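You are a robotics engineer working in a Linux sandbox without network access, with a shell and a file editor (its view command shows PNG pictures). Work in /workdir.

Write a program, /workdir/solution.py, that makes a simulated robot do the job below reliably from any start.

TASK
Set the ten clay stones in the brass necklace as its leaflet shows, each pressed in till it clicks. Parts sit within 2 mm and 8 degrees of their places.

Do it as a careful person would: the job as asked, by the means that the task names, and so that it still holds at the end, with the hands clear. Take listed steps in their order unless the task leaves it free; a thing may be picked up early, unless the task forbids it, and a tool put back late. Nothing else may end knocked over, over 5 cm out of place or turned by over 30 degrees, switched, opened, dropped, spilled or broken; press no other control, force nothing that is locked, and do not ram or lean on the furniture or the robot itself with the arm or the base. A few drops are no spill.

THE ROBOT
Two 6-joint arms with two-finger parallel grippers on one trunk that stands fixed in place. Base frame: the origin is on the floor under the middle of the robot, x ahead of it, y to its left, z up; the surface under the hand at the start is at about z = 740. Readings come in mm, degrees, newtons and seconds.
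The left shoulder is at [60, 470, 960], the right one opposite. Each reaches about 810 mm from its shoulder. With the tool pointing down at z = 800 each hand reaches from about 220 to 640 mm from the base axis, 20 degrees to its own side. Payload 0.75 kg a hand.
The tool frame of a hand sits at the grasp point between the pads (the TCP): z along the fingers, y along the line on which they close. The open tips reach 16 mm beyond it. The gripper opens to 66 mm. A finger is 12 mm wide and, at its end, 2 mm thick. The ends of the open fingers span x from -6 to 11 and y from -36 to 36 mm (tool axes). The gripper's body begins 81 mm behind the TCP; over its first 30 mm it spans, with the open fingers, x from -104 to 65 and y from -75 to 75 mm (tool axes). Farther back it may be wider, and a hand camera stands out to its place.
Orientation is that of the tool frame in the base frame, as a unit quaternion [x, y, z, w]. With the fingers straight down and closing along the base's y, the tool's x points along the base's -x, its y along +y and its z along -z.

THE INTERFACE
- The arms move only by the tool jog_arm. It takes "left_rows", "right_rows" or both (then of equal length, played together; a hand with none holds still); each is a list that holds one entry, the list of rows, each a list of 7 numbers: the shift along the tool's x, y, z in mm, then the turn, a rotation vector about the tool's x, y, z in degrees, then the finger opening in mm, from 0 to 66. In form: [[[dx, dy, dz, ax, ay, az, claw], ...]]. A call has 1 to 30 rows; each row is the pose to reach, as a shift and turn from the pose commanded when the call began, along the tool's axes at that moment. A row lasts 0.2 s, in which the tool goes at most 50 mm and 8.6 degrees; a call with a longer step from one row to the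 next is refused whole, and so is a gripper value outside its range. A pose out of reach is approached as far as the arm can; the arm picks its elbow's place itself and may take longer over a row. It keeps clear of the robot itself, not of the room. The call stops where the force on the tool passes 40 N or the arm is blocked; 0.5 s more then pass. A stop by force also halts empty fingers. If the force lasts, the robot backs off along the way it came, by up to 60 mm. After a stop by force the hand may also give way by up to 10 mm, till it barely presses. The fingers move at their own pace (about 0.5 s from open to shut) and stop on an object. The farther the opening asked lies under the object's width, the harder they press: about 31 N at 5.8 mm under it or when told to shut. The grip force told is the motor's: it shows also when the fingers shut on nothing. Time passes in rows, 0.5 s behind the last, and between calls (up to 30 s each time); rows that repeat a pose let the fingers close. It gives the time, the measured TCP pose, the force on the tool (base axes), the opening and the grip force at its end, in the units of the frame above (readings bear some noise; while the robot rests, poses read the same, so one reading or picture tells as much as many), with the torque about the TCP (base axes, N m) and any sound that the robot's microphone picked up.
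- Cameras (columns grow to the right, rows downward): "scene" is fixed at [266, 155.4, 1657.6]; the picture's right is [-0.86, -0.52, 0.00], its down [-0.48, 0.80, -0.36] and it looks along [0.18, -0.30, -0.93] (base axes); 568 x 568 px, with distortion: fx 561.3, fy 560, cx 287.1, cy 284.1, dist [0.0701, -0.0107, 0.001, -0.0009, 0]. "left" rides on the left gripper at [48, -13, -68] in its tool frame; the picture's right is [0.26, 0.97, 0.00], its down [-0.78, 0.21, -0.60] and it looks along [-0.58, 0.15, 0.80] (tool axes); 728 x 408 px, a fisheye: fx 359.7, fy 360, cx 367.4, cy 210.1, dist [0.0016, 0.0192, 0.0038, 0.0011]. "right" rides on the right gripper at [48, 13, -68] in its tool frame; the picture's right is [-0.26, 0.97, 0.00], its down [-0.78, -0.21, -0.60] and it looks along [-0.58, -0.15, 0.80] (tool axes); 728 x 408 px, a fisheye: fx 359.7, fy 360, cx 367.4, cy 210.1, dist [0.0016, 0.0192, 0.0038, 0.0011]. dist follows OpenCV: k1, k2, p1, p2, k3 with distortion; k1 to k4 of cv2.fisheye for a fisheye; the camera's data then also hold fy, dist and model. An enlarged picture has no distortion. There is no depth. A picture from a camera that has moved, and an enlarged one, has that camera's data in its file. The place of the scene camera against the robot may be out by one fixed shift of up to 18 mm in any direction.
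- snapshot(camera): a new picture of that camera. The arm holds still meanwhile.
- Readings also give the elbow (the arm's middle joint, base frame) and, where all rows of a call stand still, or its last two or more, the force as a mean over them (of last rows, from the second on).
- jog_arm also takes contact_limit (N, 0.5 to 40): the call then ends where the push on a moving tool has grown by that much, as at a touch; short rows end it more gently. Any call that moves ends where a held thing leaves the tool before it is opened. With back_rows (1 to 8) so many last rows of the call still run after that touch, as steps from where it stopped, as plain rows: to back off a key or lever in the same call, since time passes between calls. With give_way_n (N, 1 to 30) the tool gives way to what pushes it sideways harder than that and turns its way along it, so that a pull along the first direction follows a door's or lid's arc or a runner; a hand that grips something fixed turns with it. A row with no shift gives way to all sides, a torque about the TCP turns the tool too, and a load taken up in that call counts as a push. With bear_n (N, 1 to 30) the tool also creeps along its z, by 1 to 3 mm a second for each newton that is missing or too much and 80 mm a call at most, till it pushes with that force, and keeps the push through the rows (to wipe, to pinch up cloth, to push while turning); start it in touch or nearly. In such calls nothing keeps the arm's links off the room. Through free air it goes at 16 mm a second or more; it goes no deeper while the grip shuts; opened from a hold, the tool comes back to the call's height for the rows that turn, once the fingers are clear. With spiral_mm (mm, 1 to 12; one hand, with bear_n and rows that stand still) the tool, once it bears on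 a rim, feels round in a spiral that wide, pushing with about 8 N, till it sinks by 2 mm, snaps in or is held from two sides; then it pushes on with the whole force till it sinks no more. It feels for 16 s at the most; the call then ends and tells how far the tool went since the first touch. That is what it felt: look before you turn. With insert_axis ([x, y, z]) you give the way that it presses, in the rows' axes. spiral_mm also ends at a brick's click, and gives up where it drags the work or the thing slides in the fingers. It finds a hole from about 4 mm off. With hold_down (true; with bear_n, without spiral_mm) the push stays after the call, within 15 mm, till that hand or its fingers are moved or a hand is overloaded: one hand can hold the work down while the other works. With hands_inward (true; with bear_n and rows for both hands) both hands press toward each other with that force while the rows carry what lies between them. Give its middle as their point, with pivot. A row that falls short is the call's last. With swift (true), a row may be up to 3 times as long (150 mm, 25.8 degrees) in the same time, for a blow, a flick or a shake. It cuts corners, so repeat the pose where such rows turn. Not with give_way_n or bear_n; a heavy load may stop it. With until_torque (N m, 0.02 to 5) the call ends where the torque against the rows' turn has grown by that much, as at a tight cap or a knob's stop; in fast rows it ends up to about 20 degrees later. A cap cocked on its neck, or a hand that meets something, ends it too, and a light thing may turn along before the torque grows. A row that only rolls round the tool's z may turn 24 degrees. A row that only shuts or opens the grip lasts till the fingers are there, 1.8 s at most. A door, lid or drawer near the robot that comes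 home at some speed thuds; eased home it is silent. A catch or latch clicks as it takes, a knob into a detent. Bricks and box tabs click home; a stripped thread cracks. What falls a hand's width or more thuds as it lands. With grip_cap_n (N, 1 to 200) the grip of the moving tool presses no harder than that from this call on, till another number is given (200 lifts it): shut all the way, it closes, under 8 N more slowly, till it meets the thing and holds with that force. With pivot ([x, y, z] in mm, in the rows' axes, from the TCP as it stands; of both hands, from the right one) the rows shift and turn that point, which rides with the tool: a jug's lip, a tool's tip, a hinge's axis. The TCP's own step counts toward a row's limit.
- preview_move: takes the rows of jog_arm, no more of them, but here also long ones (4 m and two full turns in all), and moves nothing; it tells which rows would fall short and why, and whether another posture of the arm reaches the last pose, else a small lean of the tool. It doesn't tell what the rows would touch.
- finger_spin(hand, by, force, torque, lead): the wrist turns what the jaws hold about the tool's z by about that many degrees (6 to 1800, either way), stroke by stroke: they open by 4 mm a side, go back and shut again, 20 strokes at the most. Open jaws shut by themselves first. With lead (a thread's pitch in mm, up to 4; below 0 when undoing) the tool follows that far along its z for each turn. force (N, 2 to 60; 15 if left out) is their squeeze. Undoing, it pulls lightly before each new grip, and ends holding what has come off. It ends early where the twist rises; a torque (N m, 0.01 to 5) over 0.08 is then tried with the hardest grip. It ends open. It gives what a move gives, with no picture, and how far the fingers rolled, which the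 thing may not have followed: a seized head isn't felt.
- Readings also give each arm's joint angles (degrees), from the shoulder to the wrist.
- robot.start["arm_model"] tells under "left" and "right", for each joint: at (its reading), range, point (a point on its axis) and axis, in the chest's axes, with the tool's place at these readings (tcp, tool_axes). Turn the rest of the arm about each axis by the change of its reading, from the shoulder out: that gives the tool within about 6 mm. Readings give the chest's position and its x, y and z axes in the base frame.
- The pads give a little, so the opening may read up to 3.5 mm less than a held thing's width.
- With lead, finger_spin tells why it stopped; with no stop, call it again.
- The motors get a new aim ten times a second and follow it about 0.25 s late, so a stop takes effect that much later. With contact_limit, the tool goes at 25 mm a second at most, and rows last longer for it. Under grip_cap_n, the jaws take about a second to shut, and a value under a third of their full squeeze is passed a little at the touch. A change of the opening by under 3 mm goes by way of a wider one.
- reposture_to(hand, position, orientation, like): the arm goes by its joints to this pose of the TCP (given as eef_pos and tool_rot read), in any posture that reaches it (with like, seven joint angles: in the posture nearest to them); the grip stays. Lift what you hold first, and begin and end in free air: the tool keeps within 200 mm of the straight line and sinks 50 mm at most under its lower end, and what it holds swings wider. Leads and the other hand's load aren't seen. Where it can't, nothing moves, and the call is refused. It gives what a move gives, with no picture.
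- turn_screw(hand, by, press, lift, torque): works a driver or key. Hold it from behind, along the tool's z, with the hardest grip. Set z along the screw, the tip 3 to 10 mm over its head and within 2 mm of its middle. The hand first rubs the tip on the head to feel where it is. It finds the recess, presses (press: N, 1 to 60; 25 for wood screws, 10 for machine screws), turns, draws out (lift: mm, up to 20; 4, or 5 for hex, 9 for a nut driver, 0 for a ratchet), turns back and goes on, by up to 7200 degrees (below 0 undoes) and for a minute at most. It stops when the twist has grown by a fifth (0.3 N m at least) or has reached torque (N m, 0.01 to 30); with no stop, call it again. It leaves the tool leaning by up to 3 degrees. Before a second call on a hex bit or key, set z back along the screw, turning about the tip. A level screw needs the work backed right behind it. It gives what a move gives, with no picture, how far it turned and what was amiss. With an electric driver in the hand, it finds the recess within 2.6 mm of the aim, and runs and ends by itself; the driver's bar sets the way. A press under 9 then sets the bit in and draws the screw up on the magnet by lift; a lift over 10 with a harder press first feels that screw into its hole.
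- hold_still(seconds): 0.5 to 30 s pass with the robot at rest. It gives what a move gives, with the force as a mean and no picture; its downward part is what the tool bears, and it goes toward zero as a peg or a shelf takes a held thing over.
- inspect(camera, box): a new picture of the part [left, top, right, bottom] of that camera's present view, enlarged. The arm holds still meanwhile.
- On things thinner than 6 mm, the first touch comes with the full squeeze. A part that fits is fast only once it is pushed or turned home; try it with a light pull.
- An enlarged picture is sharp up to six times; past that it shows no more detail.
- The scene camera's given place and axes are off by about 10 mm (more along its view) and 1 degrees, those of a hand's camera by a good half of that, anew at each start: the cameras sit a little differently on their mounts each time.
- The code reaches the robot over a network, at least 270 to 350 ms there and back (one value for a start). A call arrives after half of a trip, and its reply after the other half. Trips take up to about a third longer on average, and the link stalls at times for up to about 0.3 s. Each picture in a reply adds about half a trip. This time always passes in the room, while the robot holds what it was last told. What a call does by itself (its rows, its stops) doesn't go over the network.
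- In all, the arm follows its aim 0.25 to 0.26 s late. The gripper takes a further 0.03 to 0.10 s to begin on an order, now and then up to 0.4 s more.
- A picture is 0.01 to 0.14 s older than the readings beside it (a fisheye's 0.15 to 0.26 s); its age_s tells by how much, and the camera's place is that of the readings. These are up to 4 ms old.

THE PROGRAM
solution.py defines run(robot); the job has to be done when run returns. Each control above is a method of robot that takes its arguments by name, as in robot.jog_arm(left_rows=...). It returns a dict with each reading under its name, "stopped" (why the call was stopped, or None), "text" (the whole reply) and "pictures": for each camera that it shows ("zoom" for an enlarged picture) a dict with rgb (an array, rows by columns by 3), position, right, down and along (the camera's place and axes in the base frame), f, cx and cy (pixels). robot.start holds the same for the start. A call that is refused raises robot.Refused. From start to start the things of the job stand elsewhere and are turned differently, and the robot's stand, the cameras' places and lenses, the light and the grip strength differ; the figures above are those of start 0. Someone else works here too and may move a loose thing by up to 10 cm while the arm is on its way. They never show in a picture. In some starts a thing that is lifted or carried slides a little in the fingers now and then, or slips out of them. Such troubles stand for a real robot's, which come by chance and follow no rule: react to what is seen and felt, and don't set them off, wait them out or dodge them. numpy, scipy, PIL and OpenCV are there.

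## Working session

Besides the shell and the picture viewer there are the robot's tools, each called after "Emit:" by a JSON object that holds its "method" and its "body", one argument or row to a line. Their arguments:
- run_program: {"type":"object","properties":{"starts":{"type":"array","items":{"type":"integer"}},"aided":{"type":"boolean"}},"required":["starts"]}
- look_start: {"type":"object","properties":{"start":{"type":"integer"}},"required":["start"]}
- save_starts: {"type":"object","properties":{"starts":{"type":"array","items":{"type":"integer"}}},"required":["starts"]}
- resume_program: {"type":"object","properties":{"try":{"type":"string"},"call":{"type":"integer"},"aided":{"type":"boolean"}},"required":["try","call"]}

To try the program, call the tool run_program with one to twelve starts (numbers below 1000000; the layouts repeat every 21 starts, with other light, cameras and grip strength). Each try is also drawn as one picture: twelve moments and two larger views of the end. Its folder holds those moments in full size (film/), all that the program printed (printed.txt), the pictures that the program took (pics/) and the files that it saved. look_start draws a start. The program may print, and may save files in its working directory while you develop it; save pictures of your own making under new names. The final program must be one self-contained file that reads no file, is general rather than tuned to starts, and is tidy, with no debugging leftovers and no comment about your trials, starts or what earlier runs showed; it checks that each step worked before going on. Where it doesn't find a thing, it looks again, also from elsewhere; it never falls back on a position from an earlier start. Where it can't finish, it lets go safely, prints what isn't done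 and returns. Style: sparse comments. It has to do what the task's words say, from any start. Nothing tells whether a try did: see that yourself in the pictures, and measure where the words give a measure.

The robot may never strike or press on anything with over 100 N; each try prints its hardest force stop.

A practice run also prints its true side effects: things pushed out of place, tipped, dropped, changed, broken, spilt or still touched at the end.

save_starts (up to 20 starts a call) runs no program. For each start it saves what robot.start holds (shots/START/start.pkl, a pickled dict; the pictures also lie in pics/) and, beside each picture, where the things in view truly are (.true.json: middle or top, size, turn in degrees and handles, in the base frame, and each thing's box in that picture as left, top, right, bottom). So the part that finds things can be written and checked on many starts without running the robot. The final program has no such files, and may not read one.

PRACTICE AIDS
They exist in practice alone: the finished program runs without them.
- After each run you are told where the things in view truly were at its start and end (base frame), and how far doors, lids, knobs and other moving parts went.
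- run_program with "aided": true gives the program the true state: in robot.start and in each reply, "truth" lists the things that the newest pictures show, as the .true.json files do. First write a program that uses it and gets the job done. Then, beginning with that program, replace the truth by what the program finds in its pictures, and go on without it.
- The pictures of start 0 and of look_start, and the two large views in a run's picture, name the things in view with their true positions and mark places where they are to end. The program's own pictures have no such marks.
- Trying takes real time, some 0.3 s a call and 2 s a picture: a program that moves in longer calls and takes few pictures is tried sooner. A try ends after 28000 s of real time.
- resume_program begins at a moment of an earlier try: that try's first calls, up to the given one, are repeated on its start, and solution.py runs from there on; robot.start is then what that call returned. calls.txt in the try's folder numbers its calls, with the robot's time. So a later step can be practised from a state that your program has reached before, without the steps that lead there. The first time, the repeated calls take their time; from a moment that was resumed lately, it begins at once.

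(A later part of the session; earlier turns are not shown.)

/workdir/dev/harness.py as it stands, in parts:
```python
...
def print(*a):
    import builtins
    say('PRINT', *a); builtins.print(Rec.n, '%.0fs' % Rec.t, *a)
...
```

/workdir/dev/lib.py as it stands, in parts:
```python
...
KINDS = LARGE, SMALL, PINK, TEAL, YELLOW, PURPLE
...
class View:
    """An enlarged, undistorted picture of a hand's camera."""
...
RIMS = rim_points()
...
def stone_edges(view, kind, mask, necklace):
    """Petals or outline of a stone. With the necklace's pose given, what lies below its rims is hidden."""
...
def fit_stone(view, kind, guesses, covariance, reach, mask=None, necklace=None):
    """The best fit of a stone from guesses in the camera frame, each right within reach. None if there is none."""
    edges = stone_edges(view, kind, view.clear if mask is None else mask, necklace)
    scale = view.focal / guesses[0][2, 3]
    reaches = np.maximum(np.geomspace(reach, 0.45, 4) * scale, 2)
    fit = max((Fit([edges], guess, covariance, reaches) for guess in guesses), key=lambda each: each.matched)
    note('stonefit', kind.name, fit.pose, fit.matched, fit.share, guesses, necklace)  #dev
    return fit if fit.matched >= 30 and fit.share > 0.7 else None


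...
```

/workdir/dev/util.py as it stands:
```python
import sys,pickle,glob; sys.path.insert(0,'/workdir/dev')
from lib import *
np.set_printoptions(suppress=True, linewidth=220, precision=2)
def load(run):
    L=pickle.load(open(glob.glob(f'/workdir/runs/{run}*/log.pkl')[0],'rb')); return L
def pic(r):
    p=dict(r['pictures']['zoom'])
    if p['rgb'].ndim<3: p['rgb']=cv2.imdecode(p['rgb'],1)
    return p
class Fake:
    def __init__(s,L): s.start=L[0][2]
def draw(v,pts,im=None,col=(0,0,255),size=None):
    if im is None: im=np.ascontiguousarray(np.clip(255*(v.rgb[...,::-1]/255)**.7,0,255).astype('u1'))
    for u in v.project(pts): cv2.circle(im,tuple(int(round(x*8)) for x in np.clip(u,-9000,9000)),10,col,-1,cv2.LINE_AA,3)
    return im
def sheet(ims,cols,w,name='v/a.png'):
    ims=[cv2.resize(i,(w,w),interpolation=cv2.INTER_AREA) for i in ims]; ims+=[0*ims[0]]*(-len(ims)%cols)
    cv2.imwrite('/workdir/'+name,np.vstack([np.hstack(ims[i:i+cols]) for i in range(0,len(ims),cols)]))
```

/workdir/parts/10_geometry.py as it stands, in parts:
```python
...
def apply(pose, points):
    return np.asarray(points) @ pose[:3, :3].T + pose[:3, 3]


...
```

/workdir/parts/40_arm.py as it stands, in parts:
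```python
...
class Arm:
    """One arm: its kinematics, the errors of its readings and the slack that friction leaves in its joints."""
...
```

```bash
cd /workdir; cut -c1-200 runs/011*/said.txt | head -190
```

```text
8 14s necklace left (609, np.float64(0.94)) [450. -50.   0.]
10 18s necklace left (599, np.float64(0.95)) [494.6  -42.05   0.33]
12 23s necklace left (480, np.float64(0.92)) [494.75 -42.17   0.  ]
14 28s stones [('small', 538.4, 180.5, 739.5, 35.2), ('pink ', 378.0, 119.3, 739.6, -20.3), ('teal ', 430.9, 119.3, 736.7, 11.3), ('yello', 489.8, 224.5, 740.1, -1.1), ('purpl', 616.8, 164.6, 738.1, 3
16 33s stones [('small', 537.2, 180.0, 739.1, 35.2), ('yello', 488.8, 224.3, 740.0, 3.2), ('purpl', 614.2, 163.8, 737.2, 34.9)]
24 49s necklace right (585, np.float64(0.9)) [493.83 -42.4   -0.17]
26 52s necklace right (457, np.float64(0.93)) [490.68 -36.74  -0.23]
28 58s necklace right (623, np.float64(0.97)) [490.78 -36.48  -0.  ]
30 64s stones [('large', 484.2, -296.9, 740.7, -4.5), ('small', 459.1, -210.0, 740.0, 33.5), ('pink ', 375.0, -246.3, 738.2, 38.2), ('yello', 538.2, -198.1, 740.1, -2.0)]
32 68s stones [('large', 483.2, -294.9, 739.9, -4.4), ('yello', 536.2, -196.3, 740.0, 1.0)]
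32 68s hop large daisy 0 right cost 0.4 45 -4 0 0
34 72s stones [('large', 575.8, -276.0, 741.5, -6.4), ('yello', 537.3, -196.2, 740.3, 5.5)]
34 72s PRINT Trying again: the large daisy stone is not where it was.
36 75s hop large daisy 0 right cost 0.3 36 -8 0 0
38 78s stones [('large', 579.2, -274.3, 741.1, -6.4)]
40 80s pick 179 0.93 [-0.04 -0.09  0.05 -0.01  0.05 -0.07] miss [-0.11  0.22 -3.74 -0.23  0.12  0.26] h 3.7
42 82s pick 177 0.92 [-0.26 -0.16  0.09  0.01  0.05 -0.05] miss [-0.43  0.09 -0.33 -0.2  -0.   -0.09] h 0.4
43 84s width 32.1 33.998705384181825
45 88s held (178, np.float64(0.93), array([-0.18, -0.3 , -0.05, -0.21,  0.2 ,  0.06]))
45 88s rel [-0.82 -1.23 18.58 -0.88  0.55 -0.26] neck 242 0.93 [-0.23 -0.45  0.27 -0.03 -0.11 -0.02]
47 90s held (179, np.float64(0.93), array([-0.05, -0.02,  0.05, -0.04,  0.06,  0.01]))
47 90s rel [ 1.53  1.01  8.09 -0.44 -0.06 -0.11] neck 207 0.89 [-0.05 -0.27  0.32 -0.05 -0.07 -0.02]
49 91s held (180, np.float64(0.94), array([-0.06, -0.03,  0.06, -0.07,  0.06,  0.02]))
49 91s rel [-0.24 -0.82  6.71 -0.92  0.35 -0.11] neck 197 0.89 [-0.08 -0.03  0.2  -0.05 -0.06 -0.03]
51 93s held (180, np.float64(0.94), array([-0.02, -0.01,  0.02, -0.05,  0.04,  0.02]))
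51 93s rel [-1.32 -0.47  6.21 -0.86  0.61  0.26] neck 199 0.88 [-0.02 -0.23  0.24 -0.03 -0.08 -0.02]
53 95s held (181, np.float64(0.94), array([-0.05, -0.03,  0.06, -0.06,  0.05,  0.02]))
53 95s rel [ 0.25 -0.04  5.86 -0.68  0.2  -0.19] neck 193 0.87 [-0.07 -0.16 -0.1  -0.03 -0.04 -0.02]
55 97s rel [ 0.45  0.05  4.2  -0.56  0.04 -0.03] neck 179 0.81 [-0.15  0.13  0.38 -0.02 -0.05 -0.01]
57 99s rel [ 0.76  0.3   2.8  -0.52 -0.16 -0.02] neck 183 0.84 [ 0.12  0.04  0.44 -0.01 -0.04 -0.01]
61 104s seated (158, np.float64(0.93), array([-0.18, -0.08,  1.21, -0.12,  0.32,  0.08])) neck 225 0.93 [-0.26  0.15  0.04 -0.02  0.02  0.02]
63 107s    !! snap None
63 107s press 8 [7.3, 10.1, 17.4] [ 0.95 -0.39  0.9 ]
65 108s seated (183, np.float64(0.95), array([-0.18, -0.09,  0.12, -0.53,  0.61, -0.05])) neck 253 0.95 [ 0.03 -0.13  0.28 -0.    0.05  0.05]
65 108s SOUNDS 0 ['snap']
65 108s hop small daisy 2 right cost 0.1 0 0 72 2
67 112s stones [('small', 457.8, -209.6, 739.8, 33.5), ('yello', 536.1, -198.0, 740.4, 1.4)]
69 114s pick 106 0.88 [ 0.3   0.04 -0.08 -0.03 -0.07 -0.05] miss [ 0.68 -1.42 -1.3   0.06 -0.08 -0.  ] h 1.3
71 116s pick 103 0.86 [ 0.35  0.    0.16 -0.03 -0.07 -0.14] miss [ 0.48  1.02  0.89 -0.4  -0.2  -0.32] h -0.9
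72 118s width 23.5 24.999048076604282
74 122s held (103, np.float64(0.86), array([ 0.33, -0.17,  0.32,  0.1 , -0.63,  0.39]))
74 122s rel [-2.52  2.45 20.3   0.65 -0.05  0.17] neck 143 0.91 [ 0.13 -0.29  0.23 -0.07 -0.06 -0.03]
76 123s held (102, np.float64(0.85), array([ 0.06,  0.04,  0.01,  0.17, -0.26,  0.09]))
76 123s rel [-1.05 -0.97  8.05 -0.16 -0.21  0.1 ] neck 109 0.9 [-0.08  0.13  0.29 -0.07 -0.04 -0.06]
78 125s held (102, np.float64(0.85), array([ 0.07,  0.03, -0.  ,  0.15, -0.29,  0.11]))
78 125s rel [ 0.99  0.05  7.54  0.09 -0.71 -0.01] neck 116 0.93 [-0.03  0.01  0.25 -0.07 -0.02 -0.06]
80 127s held (100, np.float64(0.83), array([ 0.06,  0.03, -0.  ,  0.19, -0.25,  0.06]))
80 127s rel [-0.2   0.87  7.31  0.3  -0.33 -0.03] neck 113 0.91 [-0.15  0.05  0.32 -0.06 -0.03 -0.04]
82 129s held (102, np.float64(0.85), array([ 0.06,  0.03,  0.01,  0.17, -0.28,  0.09]))
82 129s rel [ 0.64  0.12  7.21  0.1  -0.53  0.02] neck 117 0.92 [ 0.09  0.02  0.25 -0.07 -0.02 -0.06]
84 131s rel [ 1.4  -0.58  4.9  -0.11 -0.83  0.04] neck 103 0.87 [ 0.09 -0.33  0.1  -0.05 -0.01 -0.06]
86 133s rel [ 0.6  -0.27  3.3   0.01 -0.6   0.03] neck 92 0.84 [ 0.02 -0.   -0.01 -0.06 -0.01 -0.03]
90 138s seated (68, np.float64(0.8), array([ 0.45,  0.02,  1.28,  0.44, -0.64,  0.73])) neck 160 0.87 [-0.13  0.1   0.21 -0.1  -0.01  0.01]
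92 141s    !! snap None
92 141s press 8 [-5.4, -5.0, 11.3] [2.8  0.37 0.63]
94 143s seated (98, np.float64(0.82), array([ 0.19, -0.04, -0.24, -0.26,  0.15, -0.3 ])) neck 198 0.92 [-0.12 -0.37  0.02 -0.06  0.03 -0.03]
94 143s SOUNDS 2 ['snap']
94 143s hop small daisy 1 left cost 1.5 0 -16 288 1
98 155s stones [('small', 534.5, 186.6, 739.1, 35.9)]
100 158s pick 105 0.88 [-0.25  0.03  0.72 -0.22 -0.05 -0.21] miss [ 0.79 -3.37 -3.36  0.11 -0.33  0.2 ] h 3.0
102 159s pick 109 0.91 [-0.43 -0.16  0.79 -0.23 -0.08 -0.21] miss [ 0.58  1.83  1.09 -0.88 -0.42 -0.28] h -1.2
103 161s width 23.3 24.999048076604282
106 168s held (102, np.float64(0.94), array([ 0.3 ,  0.41,  0.49,  0.4 , -0.44,  0.91]))
106 168s rel [ 0.    0.62 20.03  0.73 -0.13  1.29] neck 170 0.96 [ 0.35  0.19  0.57 -0.02  0.03 -0.06]
108 170s held (102, np.float64(0.94), array([-0.03,  0.02,  0.05,  0.2 , -0.08,  0.1 ]))
108 170s rel [-1.64 -0.43  6.36  0.73  0.34  0.28] neck 137 0.84 [ 0.09  0.02  0.52 -0.01  0.01 -0.  ]
110 172s held (102, np.float64(0.94), array([-0.03,  0.03,  0.04,  0.22, -0.07,  0.12]))
110 172s rel [-2.13 -0.85  4.05  0.68  0.52  0.27] neck 121 0.88 [-0.25  0.02  0.55 -0.01  0.03 -0.04]
112 174s rel [ 0.1  -0.05  5.24  0.88  0.01  0.28] neck 133 0.82 [ 0.07 -0.26  0.44  0.01  0.   -0.  ]
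114 176s rel [ 2.7   1.01  5.92  1.2  -0.64  0.35] neck 146 0.85 [0.06 0.06 0.48 0.   0.   0.  ]
116 178s rel [ 2.46  0.83  5.14  1.19 -0.61  0.35] neck 144 0.84 [-0.01  0.04  0.2   0.02 -0.01  0.  ]
118 180s rel [0.26 1.34 3.26 1.38 0.07 0.35] neck 120 0.77 [ 0.07  0.12  0.47 -0.    0.04 -0.02]
122 185s seated (115, np.float64(0.96), array([ 0.13, -0.34,  0.77, -0.48,  0.31,  0.84])) neck 147 0.9 [ 0.01 -0.32  0.21  0.06  0.07 -0.08]
123 187s    !! snap None
124 188s press 8 [-1.3, 3.0, 14.6] [0.96 0.43 0.99]
126 190s seated (113, np.float64(0.94), array([-0.03,  0.02, -0.45, -0.65,  0.46,  0.87])) neck 174 0.91 [ 0.08  0.16 -0.04  0.08  0.08  0.  ]
126 190s SOUNDS 1 ['snap']
126 190s hop pink square 3 left cost 2.1 0 16 90 3
128 194s stones [('pink ', 375.9, 125.1, 739.4, -19.1), ('teal ', 428.0, 126.7, 738.7, 14.0)]
130 197s pick 106 0.88 [-0.46 -0.02  0.95 -0.05  0.02 -0.04] miss [ 0.26 -0.96  0.27  0.07  0.01 -0.06] h -0.2
131 198s width 17.8 18.999683961432623
134 206s held (44, np.float64(1.0), array([0.26, 0.17, 0.53, 0.08, 0.1 , 0.06]))
134 206s rel [ 3.96  1.28 20.53  0.54 -0.3  -0.14] neck 120 0.82 [ 0.28 -1.35  0.52 -0.05  0.09  0.05]
136 208s held (43, np.float64(0.98), array([ 0.01, -0.01,  0.09, -0.04, -0.22, -0.09]))
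136 208s rel [ 0.21 -0.02  7.41  0.44  0.68 -0.01] neck 100 0.81 [ 0.04  0.05  0.31  0.   -0.08  0.05]
138 209s rel [-0.49 -0.54  3.86  0.18  0.92  0.2 ] neck 88 0.79 [-0.03 -0.2   0.25 -0.01 -0.04 -0.11]
140 211s rel [ 0.49 -0.03  2.89  0.26  0.54 -0.  ] neck 87 0.78 [ 0.15  0.09  0.17 -0.   -0.02 -0.16]
144 217s seated (46, np.float64(0.85), array([ 0.16,  0.02,  1.9 , -0.57, -2.41,  1.01])) neck 170 0.86 [ 0.01 -0.36  0.13 -0.08  0.07 -0.12]
145 219s    !! snap None
146 220s press 8 [-7.3, 6.3, 15.5] [0.64 1.07 1.31]
148 222s seated (60, np.float64(0.95), array([ 0.5 ,  0.17,  0.16, -1.01, -2.01,  0.25])) neck 188 0.88 [-0.21  0.26  0.22 -0.06  0.05  0.03]
148 222s SOUNDS 3 ['snap']
148 222s hop pink square 4 right cost 0.6 0 0 90 4
152 234s stones [('pink ', 376.1, -247.0, 739.4, 38.5), ('teal ', 343.0, -191.1, 738.8, 89.6)]
152 234s hop pink square 4 right cost 0.5 0 0 90 4
154 237s stones [('pink ', 375.9, -246.9, 739.3, 38.6), ('teal ', 342.8, -191.0, 738.6, 89.9)]
156 239s pick 118 0.98 [-0.4   0.14  0.78 -0.04 -0.07 -0.2 ] miss [-3.    0.03 -2.83  0.18 -0.27 -0.2 ] h 2.8
158 241s pick 111 0.92 [-0.23  0.33  0.6  -0.02 -0.05 -0.18] miss [ 0.96 -0.1   1.02  0.11  0.84  0.13] h -1.0
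159 243s width 18.0 18.999683961432623
161 247s held (56, np.float64(1.0), array([ 0.57, -0.06,  0.69,  0.23, -0.04, -0.09]))
161 247s rel [-1.3   0.67 19.6   0.79  0.26  0.49] neck 116 0.97 [ 0.32 -0.08 -0.01 -0.02 -0.    0.01]
163 249s held (56, np.float64(1.0), array([-0.11,  0.11,  0.17,  0.14, -0.05,  0.31]))
163 249s rel [-1.    2.31  7.13  1.41  0.37  0.12] neck 93 0.99 [ 0.16  0.28 -0.14 -0.04 -0.02 -0.06]
165 251s held (56, np.float64(1.0), array([-0.13,  0.09,  0.18,  0.12, -0.04,  0.43]))
165 251s rel [ 1.39 -0.42  6.89  0.68 -0.22  0.1 ] neck 101 0.98 [-0.02  0.21 -0.01 -0.05 -0.01 -0.08]
167 253s held (56, np.float64(1.0), array([-0.07,  0.1 ,  0.11,  0.15, -0.04,  0.42]))
167 253s rel [0.36 0.7  5.92 0.68 0.31 0.11] neck 97 0.98 [ 0.03 -0.04  0.01 -0.05 -0.03 -0.08]
169 255s held (56, np.float64(1.0), array([-0.02,  0.09,  0.05,  0.09, -0.11,  0.37]))
169 255s rel [ 0.55  0.04  5.28  0.44  0.18 -0.28] neck 98 0.99 [ 0.1   0.18 -0.1  -0.05 -0.01 -0.05]
171 257s rel [-0.07 -0.41  4.06  0.15  0.52 -0.04] neck 88 0.97 [ 0.28  0.08 -0.23 -0.04 -0.04 -0.04]
173 259s rel [-0.08 -0.39  3.81  0.12  0.55 -0.02] neck 88 0.98 [ 0.31  0.06 -0.19 -0.04 -0.03 -0.03]
175 261s rel [ 0.14 -0.66  3.67 -0.03  0.43  0.03] neck 88 0.97 [ 0.27  0.11 -0.24 -0.05 -0.03 -0.06]
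179 265s seated (78, np.float64(0.99), array([ 0.12,  0.44,  1.46,  1.5 , -1.07,  0.96])) neck 156 0.93 [-0.96 -0.22  0.09 -0.06 -0.02 -0.48]
181 269s    !! snap None
181 269s press 8 [-10.4, -8.8, 9.7] [1.96 0.71 0.88]
183 270s seated (98, np.float64(0.98), array([ 0.33,  0.13, -0.04,  1.99, -1.01,  1.05])) neck 182 0.93 [-0.09  0.29 -0.1  -0.04 -0.04 -0.03]
183 270s SOUNDS 4 ['snap']
183 270s hop teal oval 6 right cost 1.0 0 4 180 6
185 275s stones [('teal ', 342.4, -191.7, 738.3, 90.1)]
187 277s pick 105 0.88 [-0.4   0.15  1.53  0.02 -0.01 -0.65] miss [ 0.77  0.15 -0.54 -0.01  0.11 -0.44] h 0.6
188 279s width 14.7 15.9987411579815
191 286s held (53, np.float64(0.98), array([-0.11, -0.15,  0.02, -0.08,  0.03,  0.03]))
191 286s rel [ 3.27  1.83 22.59  0.3  -0.62  0.06] neck 89 0.99 [ 0.02 -0.35 -0.21 -0.    0.   -0.01]
193 287s held (52, np.float64(0.96), array([-0.08,  0.02,  0.13,  0.03, -0.04, -0.34]))
193 287s rel [-0.5  -1.32 10.75 -0.41  0.2   0.15] neck 76 0.96 [-0.31 -0.01 -0.31  0.01  0.03 -0.04]
195 289s held (53, np.float64(0.98), array([-0.06,  0.07,  0.17, -0.05, -0.21,  0.13]))
195 289s rel [-0.62  0.7   7.59  0.16  0.19  0.27] neck 73 0.9 [ 0.02 -0.19 -0.38  0.01  0.04 -0.03]
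197 291s held (54, np.float64(1.0), array([-0.01,  0.01, -0.05,  0.31, -0.12, -0.33]))
197 291s rel [ 0.24 -0.39  7.42 -0.19 -0.04 -0.24] neck 72 0.9 [-0.2   0.11 -0.23 -0.01  0.03 -0.02]
199 293s rel [ 0.04 -0.34  3.15 -0.15 -0.03  0.18] neck 67 0.88 [ 0.27  0.09 -0.13 -0.01  0.04 -0.03]
203 298s seated (61, np.float64(0.97), array([-0.38,  0.02,  1.43,  0.53, -0.86, -1.18])) neck 76 0.95 [ 0.18  0.09 -0.06 -0.    0.01  0.02]
205 301s    !! snap None
205 301s press 8 [-6.9, -5.8, 12.0] [1.73 1.62 1.01]
207 302s seated (75, np.float64(0.94), array([ 0.35, -0.02,  0.52,  0.83, -0.54,  0.81])) neck 82 0.95 [-0.07 -0.29 -0.14  0.01  0.   -0.11]
207 302s SOUNDS 6 ['snap']
207 302s hop teal oval 5 left cost 3.0 0 24 180 5
211 316s stones [('teal ', 427.6, 126.7, 738.7, 12.8), ('yello', 487.0, 230.6, 740.7, 2.9)]
213 318s pick 117 0.98 [-0.26 -0.51  1.49  0.01 -0.02  0.99] miss [-1.23 -2.73 -0.02 -0.59 -0.23  0.74] h -0.5
215 320s pick 113 0.94 [-0.68 -0.41  1.45  0.03 -0.    1.  ] miss [-0.29  0.79 -0.04 -1.67  0.2   0.04] h -0.1
216 322s width 14.4 15.9987411579815
219 332s held (37, np.float64(0.97), array([-0.07,  0.41,  0.1 ,  0.38, -0.56,  0.5 ]))
219 332s rel [-0.07  3.47 27.41  1.04 -0.34 -0.03] neck 66 0.92 [-0.33 -1.04 -0.26 -0.01  0.    0.06]
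221 333s held (37, np.float64(0.97), array([-0.01, -0.02, -0.26,  0.34, -0.2 , -0.93]))
221 333s rel [-0.19 -1.11  7.79 -0.31 -0.28  0.09] neck 58 0.92 [ 0.22 -0.15 -0.14  0.01  0.    0.06]
223 335s held (36, np.float64(0.95), array([-0.  ,  0.01, -0.28,  0.39, -0.28, -1.12]))
223 335s rel [ 1.39  0.02  6.2  -0.11 -0.73 -0.07] neck 66 0.94 [ 0.13 -0.06 -0.1   0.01  0.01 -0.  ]
225 337s held (37, np.float64(1.0), array([-0.02, -0.02, -0.25,  0.3 , -0.21, -0.94]))
225 337s rel [ 0.07 -0.46  6.19 -0.19 -0.34  0.03] neck 62 0.98 [-0.04 -0.1   0.01  0.01 -0.01  0.04]
227 339s rel [-0.38  0.2   3.16 -0.04 -0.15 -0.04] neck 58 0.95 [ 0.22 -0.07 -0.06  0.01 -0.02  0.08]
231 344s seated (43, np.float64(1.0), array([-0.16, -0.01,  1.76, -0.94, -1.03, -1.09])) neck 69 0.99 [-0.01  0.04 -0.12  0.01 -0.    0.03]
232 346s    !! snap None
233 347s press 8 [-5.3, 8.5, 13.7] [0.77 0.43 1.8 ]
235 349s seated (45, np.float64(0.98), array([-0.07,  0.57, -1.84, -0.03,  0.04, -0.24])) neck 69 0.99 [-0.14  0.5  -0.03  0.01 -0.    0.11]
235 349s SOUNDS 5 ['snap']
235 349s hop yellow round 7 left cost 2.8 261 -24 72 7
237 355s stones [('yello', 487.1, 230.3, 741.1, 4.0)]
239 357s pick 120 1.0 [-0.19  0.05  0.07 -0.22  0.   -4.21] miss [-0.26 -1.07 -1.12 -1.46 -0.31 -3.96] h 1.1
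241 359s pick 120 1.0 [-0.12 -0.29 -0.17 -0.24 -0.01 -1.82] miss [-0.43 -1.26 -0.06  1.09 -0.02  1.84] h 0.2
242 361s width 13.4 14.99942884596257
245 368s held (64, np.float64(1.0), array([ 0.09,  0.51,  0.62, -0.86,  0.05, -0.12]))
245 368s rel [ 0.8  -0.24 24.2  -1.36 -0.27 -0.15] neck 60 0.87 [ 0.22 -0.32 -0.08 -0.01 -0.05  0.17]
247 370s held (57, np.float64(0.89), array([ 0.04, -0.11, -0.06, -0.12, -0.06,  0.09]))
247 370s rel [-1.01 -0.24  7.89 -1.3   0.22  0.32] neck 51 0.77 [-0.1  -0.09  0.02  0.02 -0.06 -0.01]
249 372s held (48, np.float64(0.75), array([ 0.05, -0.27, -0.16,  0.11,  0.68,  0.13]))
249 372s rel [ 0.42  0.64  5.91 -0.95 -0.39  0.04] neck 49 0.67 [-0.09 -0.21  0.09  0.04 -0.07 -0.02]
251 374s held (50, np.float64(0.82), array([ 0.22,  0.19, -1.35,  7.71,  3.27, -0.6 ]))
251 374s rel [ 0.14 -1.49  3.13  6.51  3.33 -0.  ] neck 54 0.73 [-0.07  0.06 -0.1   0.07 -0.08 -0.23]
253 376s rel [-2.86  0.47  8.02  1.31  0.32 -1.67] neck 45 0.71 [-0.14 -0.14  0.05  0.02 -0.08  0.21]
255 378s held (49, np.float64(0.71), array([-0.26,  0.92, -0.63, -0.58, -0.71,  0.07]))
255 378s rel [-0.79  0.68  7.8   0.37 -0.51 -0.49] neck 46 0.74 [-0.05 -0.27 -0.15  0.01 -0.07  0.2 ]
257 380s held (53, np.float64(0.78), array([ 0.03,  0.09,  0.06, -0.06, -0.36,  0.02]))
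257 380s rel [ 0.82  0.82  7.98  0.29 -0.44  0.39] neck 50 0.79 [ 0.04 -0.11  0.16  0.03 -0.08  0.19]
259 381s held (57, np.float64(0.89), array([-0.14,  1.27,  1.8 , -5.82, -1.67,  0.02]))
259 381s rel [-0.83  1.8  10.41 -5.62 -1.84  0.09] neck 49 0.77 [ 0.03 -0.16  0.07  0.03 -0.08  0.16]
261 383s rel [-3.02  0.9   5.85 -1.59  0.53 -0.23] neck 47 0.81 [-0.22 -0.09  0.02  0.02 -0.06  0.13]
263 385s rel [ 0.42  0.73  2.84 -0.95 -0.51  1.01] neck 37 0.73 [-0.03 -0.38  0.07  0.01 -0.01  0.  ]
267 391s PRINT Trying again: the setting was not seen.
269 394s hop yellow round 8 right cost 0.6 27 -12 0 8
273 405s stones [('yello', 537.5, -198.6, 739.7, 4.6)]
275 407s pick 120 1.0 [-0.24  0.03  0.73  0.02 -0.1   0.12] miss [0.81 1.23 0.62 0.29 0.52 0.08] h -0.8
276 409s width 13.3 14.99942884596257
278 412s held (62, np.float64(1.0), array([-0.91, -0.44,  0.53, -0.02, -0.24, -0.03]))
278 412s rel [-1.86  0.75 19.64 -0.67 -0.02  0.66] neck 68 0.97 [-0.51 -0.89 -0.03 -0.02 -0.02 -0.61]
280 414s held (62, np.float64(1.0), array([-0.11, -0.03,  0.14,  0.02, -0.17,  0.05]))
280 414s rel [ 0.38  0.73  6.5  -0.9  -0.26 -0.12] neck 71 0.88 [-0.48 -0.01  0.   -0.06 -0.03  0.13]
282 416s held (62, np.float64(1.0), array([-0.08, -0.02,  0.12,  0.11, -0.07,  0.03]))
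282 416s rel [-1.28 -0.56  6.29 -1.22  0.19 -0.45] neck 75 0.94 [-0.09 -0.28  0.22 -0.06 -0.02  0.09]
284 417s held (62, np.float64(1.0), array([-0.06, -0.02,  0.09, -0.07, -0.06,  0.04]))
284 417s rel [ 0.05 -0.7   6.25 -1.15 -0.01  0.02] neck 77 0.96 [ 0.13 -0.17 -0.06 -0.04 -0.02  0.04]
286 419s rel [-0.4   0.42  3.66 -0.64 -0.15 -0.78] neck 66 0.77 [ 0.46  0.26  0.05 -0.03 -0.05  0.58]
```

View /workdir/runs/011_start4/film.png

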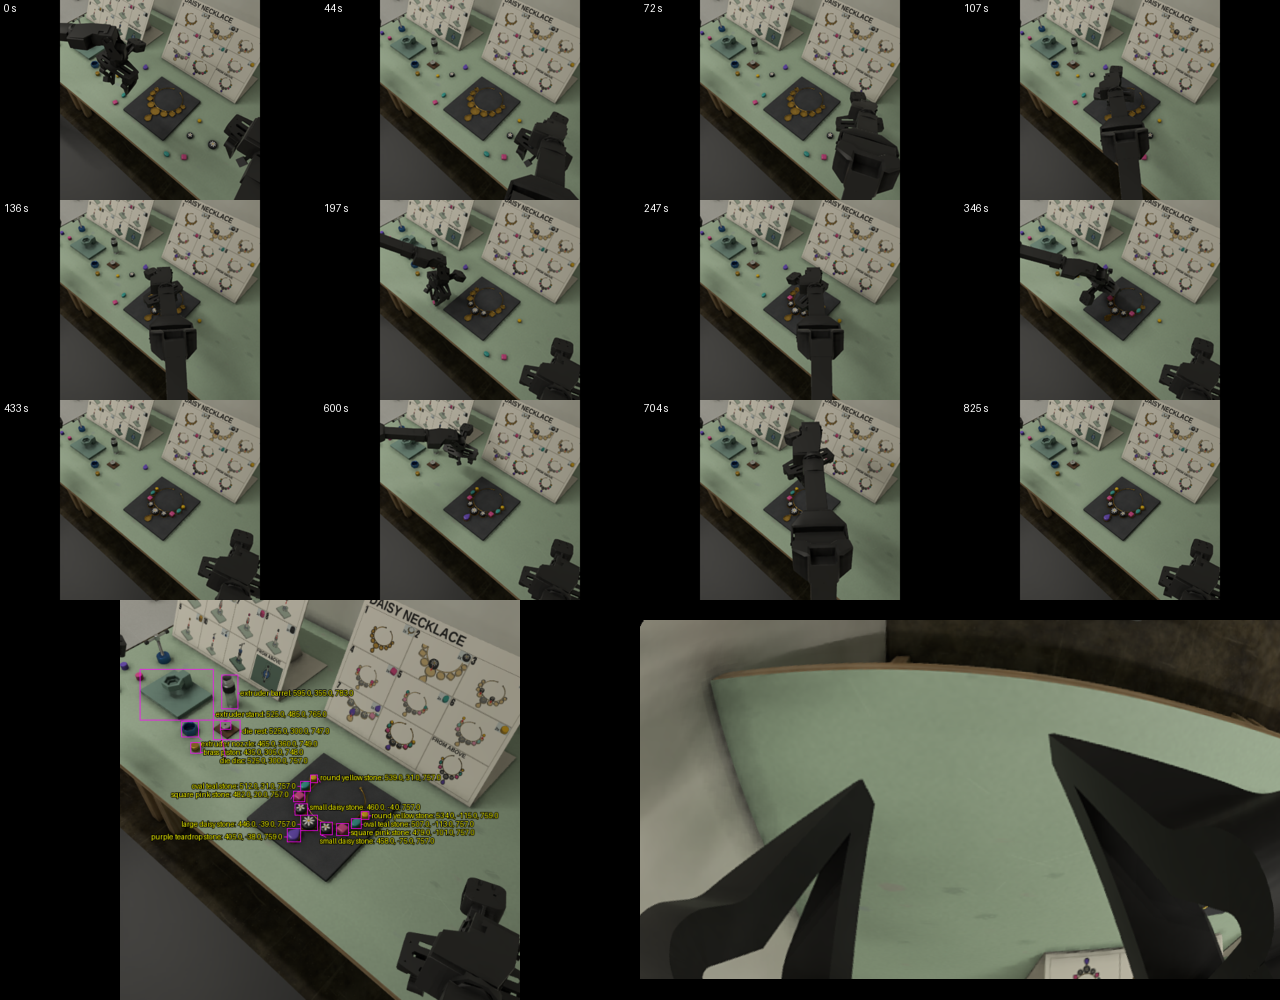

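```bash
cd /workdir && cut -c1-170 runs/011*/said.txt | tail -n +191 | sed 's/np.float64//g; s/array//g' | grep -v ' held '; ls -la --time-style=full-iso runs/011*/ | head -20; ls runs/011*/pics | wc -l
```

```text
290 424s PRINT Trying again: the setting was not seen.
292 427s hop purple teardrop 9 left cost 3.7 342 -24 0 9
297 440s stones [('purpl', 610.1, 170.8, 740.0, 36.8)]
297 440s hop purple teardrop 9 left cost 3.1 342 -24 0 9
299 443s stones [('purpl', 610.4, 171.0, 739.9, 36.8)]
301 445s pick 120 1.0 [-0.53  0.33  0.55 -0.04 -0.11 -0.13] miss [-2.9  -0.88 -3.9   0.16 -0.33 -0.24] h 4.7
303 447s pick 119 0.99 [-0.7   0.25  0.43 -0.01 -0.1  -0.02] miss [-0.91 -1.74 -0.95  0.3  -0.   -0.16] h 1.2
305 449s pick 119 0.99 [-0.62  0.2   0.47 -0.04 -0.1  -0.07] miss [ 0.86  0.63  1.18 -0.55  0.4   0.07] h -1.4
307 450s pick 119 0.99 [-0.66  0.14  0.5  -0.02 -0.1  -0.08] miss [-2.81 -2.21 -1.71 -0.02  0.1  -0.12] h 2.7
309 452s pick 119 0.99 [-0.58  0.47  0.53 -0.03 -0.08 -0.11] miss [-2.35 -1.16 -0.66 -0.2   0.14 -0.04] h 1.6
310 454s PRINT Trying again: the fingers did not get round the purple teardrop stone.
312 458s hop purple teardrop 9 left cost 3.1 342 -24 0 9
314 460s stones [('purpl', 610.0, 171.0, 740.1, 36.6)]
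316 462s pick 120 1.0 [-0.42 -0.02  0.24  0.   -0.09  0.14] miss [-1.18  0.17 -2.09  0.    0.09 -0.06] h 2.4
318 464s pick 119 0.99 [-0.42  0.23  0.3  -0.03 -0.08  0.14] miss [-0.17  0.11  0.02  0.04  0.06 -0.14] h 0.1
319 466s width 21.2 22.999124230475942
321 470s rel [ 2.33  2.35 27.77  0.6  -0.61 -0.56] neck 62 1.0 [ 0.61 -0.02  0.25 -0.02 -0.02  0.58]
323 472s rel [ 1.2   0.14 10.95 -0.2  -0.31 -0.1 ] neck 40 1.0 [ 0.2  -0.08 -0.08 -0.02  0.    0.02]
327 479s necklace left (176, (0.76)) [491.61 -38.78  -0.05]
329 483s rel [ 1.08  0.83 23.71  0.25 -0.26  0.07] neck 58 0.98 [-0.6   0.31  0.25  0.   -0.03 -0.07]
333 491s necklace left None [490.89 -38.12  -1.25]
335 495s necklace left (77, (0.79)) [490.89 -38.12  -1.25]
337 499s necklace left (96, (0.63)) [490.89 -38.12  -1.25]
339 504s necklace left None [490.89 -38.12  -1.25]
342 511s necklace left (155, (0.86)) [490.89 -38.12  -1.25]
345 518s rel [ 0.1   0.22 23.69  0.31  0.14  0.03] neck 55 0.98 [ 0.33  0.64  0.   -0.   -0.02 -0.  ]
349 526s necklace left (107, (0.59)) [490.55 -38.14  -1.27]
351 530s necklace left (74, (0.97)) [490.55 -38.14  -1.27]
353 534s necklace left (150, (0.85)) [490.55 -38.14  -1.27]
355 540s rel [-0.25  2.26 19.31  0.95  0.27  0.55] neck 44 1.0 [-0.77  0.84 -0.09 -0.01 -0.01 -0.24]
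357 542s rel [-0.28 -0.93  9.7   0.07  0.06  0.02] neck 38 1.0 [-0.31  0.31  0.18 -0.01  0.02 -0.1 ]
361 549s necklace left None [490.99 -38.18  -1.3 ]
363 553s necklace left (81, (0.79)) [490.99 -38.18  -1.3 ]
365 558s necklace left (96, (0.72)) [490.99 -38.18  -1.3 ]
367 562s necklace left (93, (0.85)) [490.99 -38.18  -1.3 ]
370 570s necklace left (149, (0.89)) [490.99 -38.18  -1.3 ]
373 576s rel [ 0.41  1.68 23.64  0.53  0.01 -0.1 ] neck 55 1.0 [-0.01  0.39  0.32 -0.01 -0.01  0.11]
377 584s necklace left (186, (0.77)) [490.74 -38.31  -1.3 ]
379 588s rel [ 1.25 -0.71 24.66 -0.08  0.14  0.58] neck 59 1.0 [-0.71  0.38  0.11  0.01 -0.03 -0.01]
381 590s PRINT Trying again: the setting was not seen.
383 594s hop purple teardrop 9 left cost 3.0 342 -24 0 9
385 598s stones []
385 598s PRINT Trying again: the purple teardrop stone is not where it was.
389 606s stones []
391 609s stones []
393 611s stones []
395 615s stones []
397 618s stones [('yello', 437.9, 311.4, 739.9, 0.7)]
399 621s stones []
401 626s stones []
403 629s stones []
406 638s stones [('purpl', 401.8, -34.1, 750.8, -1.7)]
406 638s hop purple teardrop 9 right cost 0.1 18 0 0 9
408 642s stones [('purpl', 401.5, -34.5, 753.3, -1.8)]
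410 644s pick 120 1.0 [ 0.22 -0.1   0.09 -0.   -0.04  0.  ] miss [ 0.25 -1.48 -1.82  0.14 -0.11 -0.05] h 1.8
412 646s pick 120 1.0 [ 0.46 -0.1   0.06 -0.01 -0.05 -0.03] miss [-0.52 -0.76 -0.17 -0.14 -0.31 -0.08] h 0.2
413 648s width 21.3 22.999124230475942
415 650s rel [ 0.06 -1.31 25.46 -0.01  0.04  0.14] neck 37 1.0 [-0.43 -1.38 -0.1  -0.01 -0.    0.39]
419 656s necklace right None [490.26 -38.14  -1.95]
421 660s necklace right (148, (0.73)) [490.26 -38.14  -1.95]
423 665s rel [ 1.12 -2.73 23.9  -0.33  0.01  0.04] neck 38 1.0 [ 0.66  0.04 -0.18 -0.01 -0.01 -0.02]
427 672s necklace right None [489.59 -37.34  -1.18]
429 676s necklace right None [489.59 -37.34  -1.18]
431 680s necklace right (90, (0.65)) [489.59 -37.34  -1.18]
434 687s necklace right (170, (0.8)) [489.59 -37.34  -1.18]
436 693s rel [-0.39 -2.36 22.37 -0.24  0.19 -0.23] neck 34 1.0 [ 0.44  0.1  -0.12 -0.   -0.   -0.03]
440 700s necklace right None [489.72 -37.64  -1.34]
442 704s necklace right (114, (0.66)) [489.72 -37.64  -1.34]
444 709s necklace right (111, (0.58)) [489.72 -37.64  -1.34]
447 716s necklace right (187, (0.89)) [489.72 -37.64  -1.34]
450 722s rel [ 0.36 -0.73 23.24  0.12 -0.21 -0.08] neck 37 0.97 [ 0.44  0.19 -0.16 -0.   -0.01 -0.06]
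454 729s necklace right None [489.72 -37.57  -1.34]
456 733s necklace right (125, (0.72)) [489.72 -37.57  -1.34]
458 738s rel [ 1.11 -2.9  23.67 -0.15 -0.09  0.03] neck 37 0.97 [ 0.77 -0.23 -0.04 -0.01  0.    0.06]
462 744s necklace right None [489.94 -37.09  -1.22]
464 749s necklace right (123, (0.65)) [489.94 -37.09  -1.22]
466 753s rel [ 1.18  1.55 26.82  0.08 -0.33 -0.19] neck 41 1.0 [ 0.2  -0.19 -0.27 -0.   -0.01  0.05]
470 760s necklace right None [489.76 -37.05  -1.26]
472 764s necklace right None [489.76 -37.05  -1.26]
474 769s necklace right (94, (0.56)) [489.76 -37.05  -1.26]
476 774s necklace right (172, (0.81)) [489.76 -37.05  -1.26]
479 781s rel [-1.02 -1.83 23.94 -0.12 -0.21  0.06] neck 35 1.0 [ 0.67  0.1   0.05 -0.    0.01 -0.03]
483 788s necklace right None [489.81 -37.21  -1.37]
485 792s necklace right (159, (0.75)) [489.81 -37.21  -1.37]
487 796s rel [-1.04 -1.8  24.92 -0.15 -0.11 -0.19] neck 35 1.0 [ 0.22 -0.1  -0.15 -0.   -0.01  0.03]
489 798s PRINT Trying again: the setting was not seen.
491 802s hop purple teardrop 9 right cost 0.1 18 0 0 9
493 804s stones []
493 804s PRINT Trying again: the purple teardrop stone is not where it was.
497 811s stones [('purpl', 402.6, -34.1, 753.2, -1.1)]
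497 811s hop purple teardrop 9 right cost 0.1 18 0 0 9
499 814s stones []
499 814s PRINT Trying again: the purple teardrop stone is not where it was.
503 824s PRINT Not set: purple teardrop
total 29092
drwxr-xr-x  4 agent agent     4096 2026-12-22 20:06:22.981472825 +0000 .
drwxr-xr-x 14 agent agent     4096 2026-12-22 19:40:07.665415249 +0000 ..
-rw-r--r--  1 agent agent     9889 1970-01-01 00:00:00.000000000 +0000 calls.txt
drwxr-xr-x  2 agent agent     4096 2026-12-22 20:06:22.945472824 +0000 film
-rw-r--r--  1 agent agent  1037030 1970-01-01 00:00:00.000000000 +0000 film.png
-rw-r--r--  1 agent agent 28613197 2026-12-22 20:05:32.681470987 +0000 log.pkl
drwxr-xr-x  2 agent agent    20480 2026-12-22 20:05:25.078854473 +0000 pics
-rw-r--r--  1 agent agent      584 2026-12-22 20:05:32.656312321 +0000 printed.txt
-rw-r--r--  1 agent agent    24326 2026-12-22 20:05:32.686926060 +0000 said.txt
-rw-r--r--  1 agent agent    59635 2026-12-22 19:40:07.674024377 +0000 solution.py
416
```

```bash
cd /workdir/dev && cat >> util.py <<'E'

def replay(run):
    """yields (call, view, notes after it) with the arm state as logged"""
    L=load(run); arms={s:Arm(Fake(L),s) for s in('left','right')}; i=0; out={}; cur=None
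    for j,(n,k,r) in enumerate(L):
        if n not in('note','start'): i+=1; cur=None
        if n=='inspect':
            cur=out[i]=dict(pic=r,side=k['camera'],box=k['box'],notes=[],arms=arms)
        elif n=='note' and cur is not None and k!='follow':
            if k=='look': cur['look']=r
            else: cur['notes'].append((k,r))
    return L,out
def view(e):
    import copy
    a=copy.copy(e['arms'][e['side']]); _,a.joints,a.errors,a.mount,a.gain,a.width,a.aim=e['look'][:7]
    return View(pic(e['pic']),a)
def notes(e,k): return [r for kk,r in e['notes'] if kk==k]
E
cat > t20.py <<'E'
from util import *
L,V=replay(sys.argv[1]); ims=[]
for c in map(int,sys.argv[2:]):
    e=V[c]; v=view(e); im=draw(v,np.zeros((0,3)))
    for r in notes(e,'neckfit'): draw(v,apply(r[0],RIMS[0]),im); print(c,'neck',r[1:4])
    for r in notes(e,'stonefit'):
        k=[k for k in KINDS if k.name==r[0]][0]
        p=stone_edges(v,k,v.clear,r[5]).shape(r[1])[0]; draw(v,apply(r[1],p),im,(0,255,0)); print(c,r[0],r[2:4])
    cv2.putText(im,str(c),(10,30),0,1,(255,255,255),2); ims.append(im)
sheet(ims,3,600)
E
python3 t20.py 011 251 267 290 323 325 417
```

```text
251 neck (54, np.float64(0.7297297297297297), array([-0.07,  0.06, -0.1 ,  0.07, -0.08, -0.23]))
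251 yellow round (39, np.float64(0.6290322580645161))
251 yellow round (50, np.float64(0.819672131147541))
267 neck (6, np.float64(0.15), array([-1.48, -1.58, -0.03, -0.01,  0.  ,  0.39]))
290 neck (21, np.float64(0.3684210526315789), array([-0.94,  0.31, -0.15,  0.01,  0.  ,  0.32]))
323 neck (40, np.float64(1.0), array([ 0.2 , -0.08, -0.08, -0.02,  0.  ,  0.02]))
323 purple teardrop (73, np.float64(0.948051948051948))
325 neck (13, np.float64(0.40625), array([-0.  ,  0.1 ,  0.08, -0.  ,  0.01, -0.03]))
325 purple teardrop (73, np.float64(0.948051948051948))
417 neck (15, np.float64(0.7142857142857143), array([ 0.59, -0.46, -0.05,  0.  , -0.01,  0.14]))
417 purple teardrop (75, np.float64(0.9868421052631579))
```

View /workdir/v/a.png

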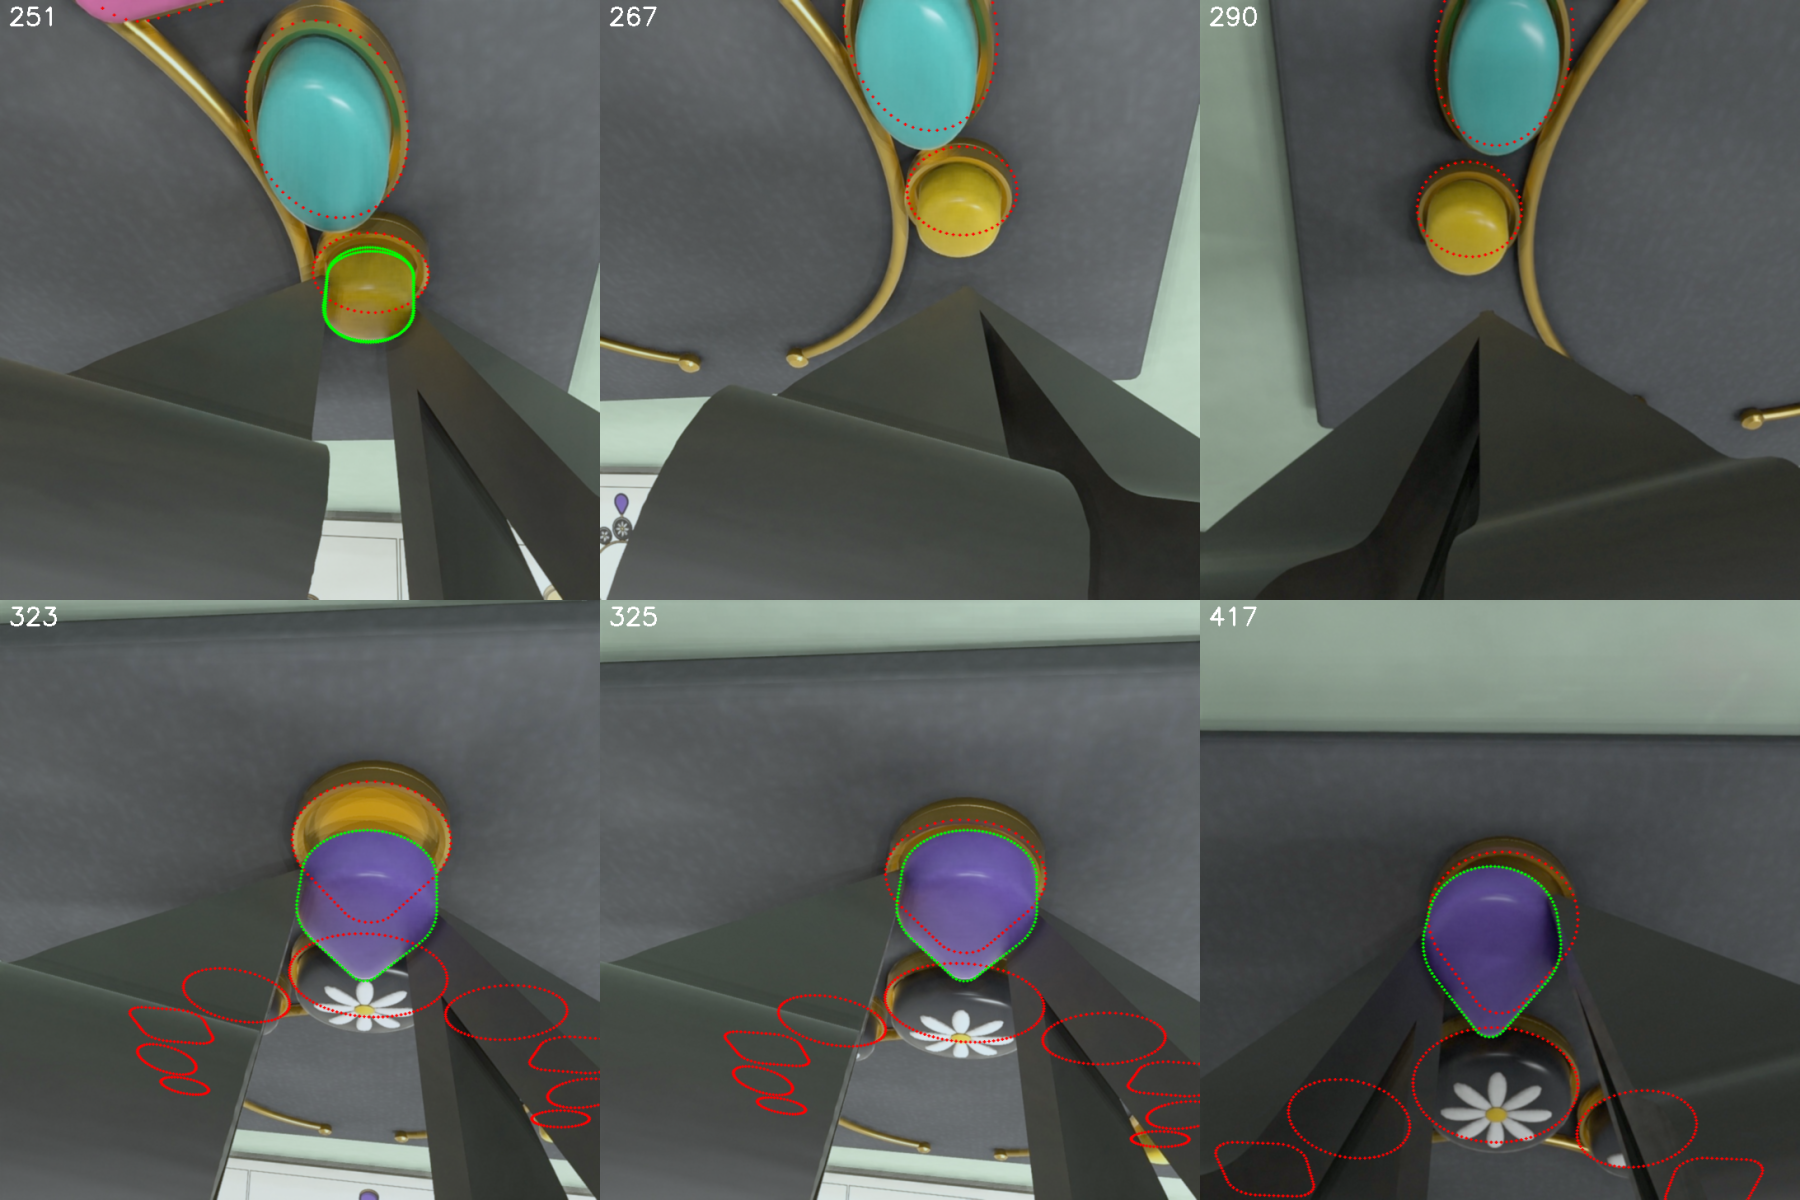

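```bash
cd /workdir/dev && python3 - <<'E'
from util import *
L,V=replay('011'); ims=[]
for c,(x,y) in ((251,(400,200)),(290,(330,250)),(323,(450,300)),(183,(440,280)),(47,(440,280)),(148,(440,280))):
    v=view(V[c]); im=draw(v,np.zeros((0,3))); h=170; ims.append(im[max(y-h,0):y+h,x-h:x+h])
ims=[cv2.resize(i,(600,600),interpolation=cv2.INTER_CUBIC) for i in ims]
sheet(ims,3,600)
E
```

```text
(no output)
```

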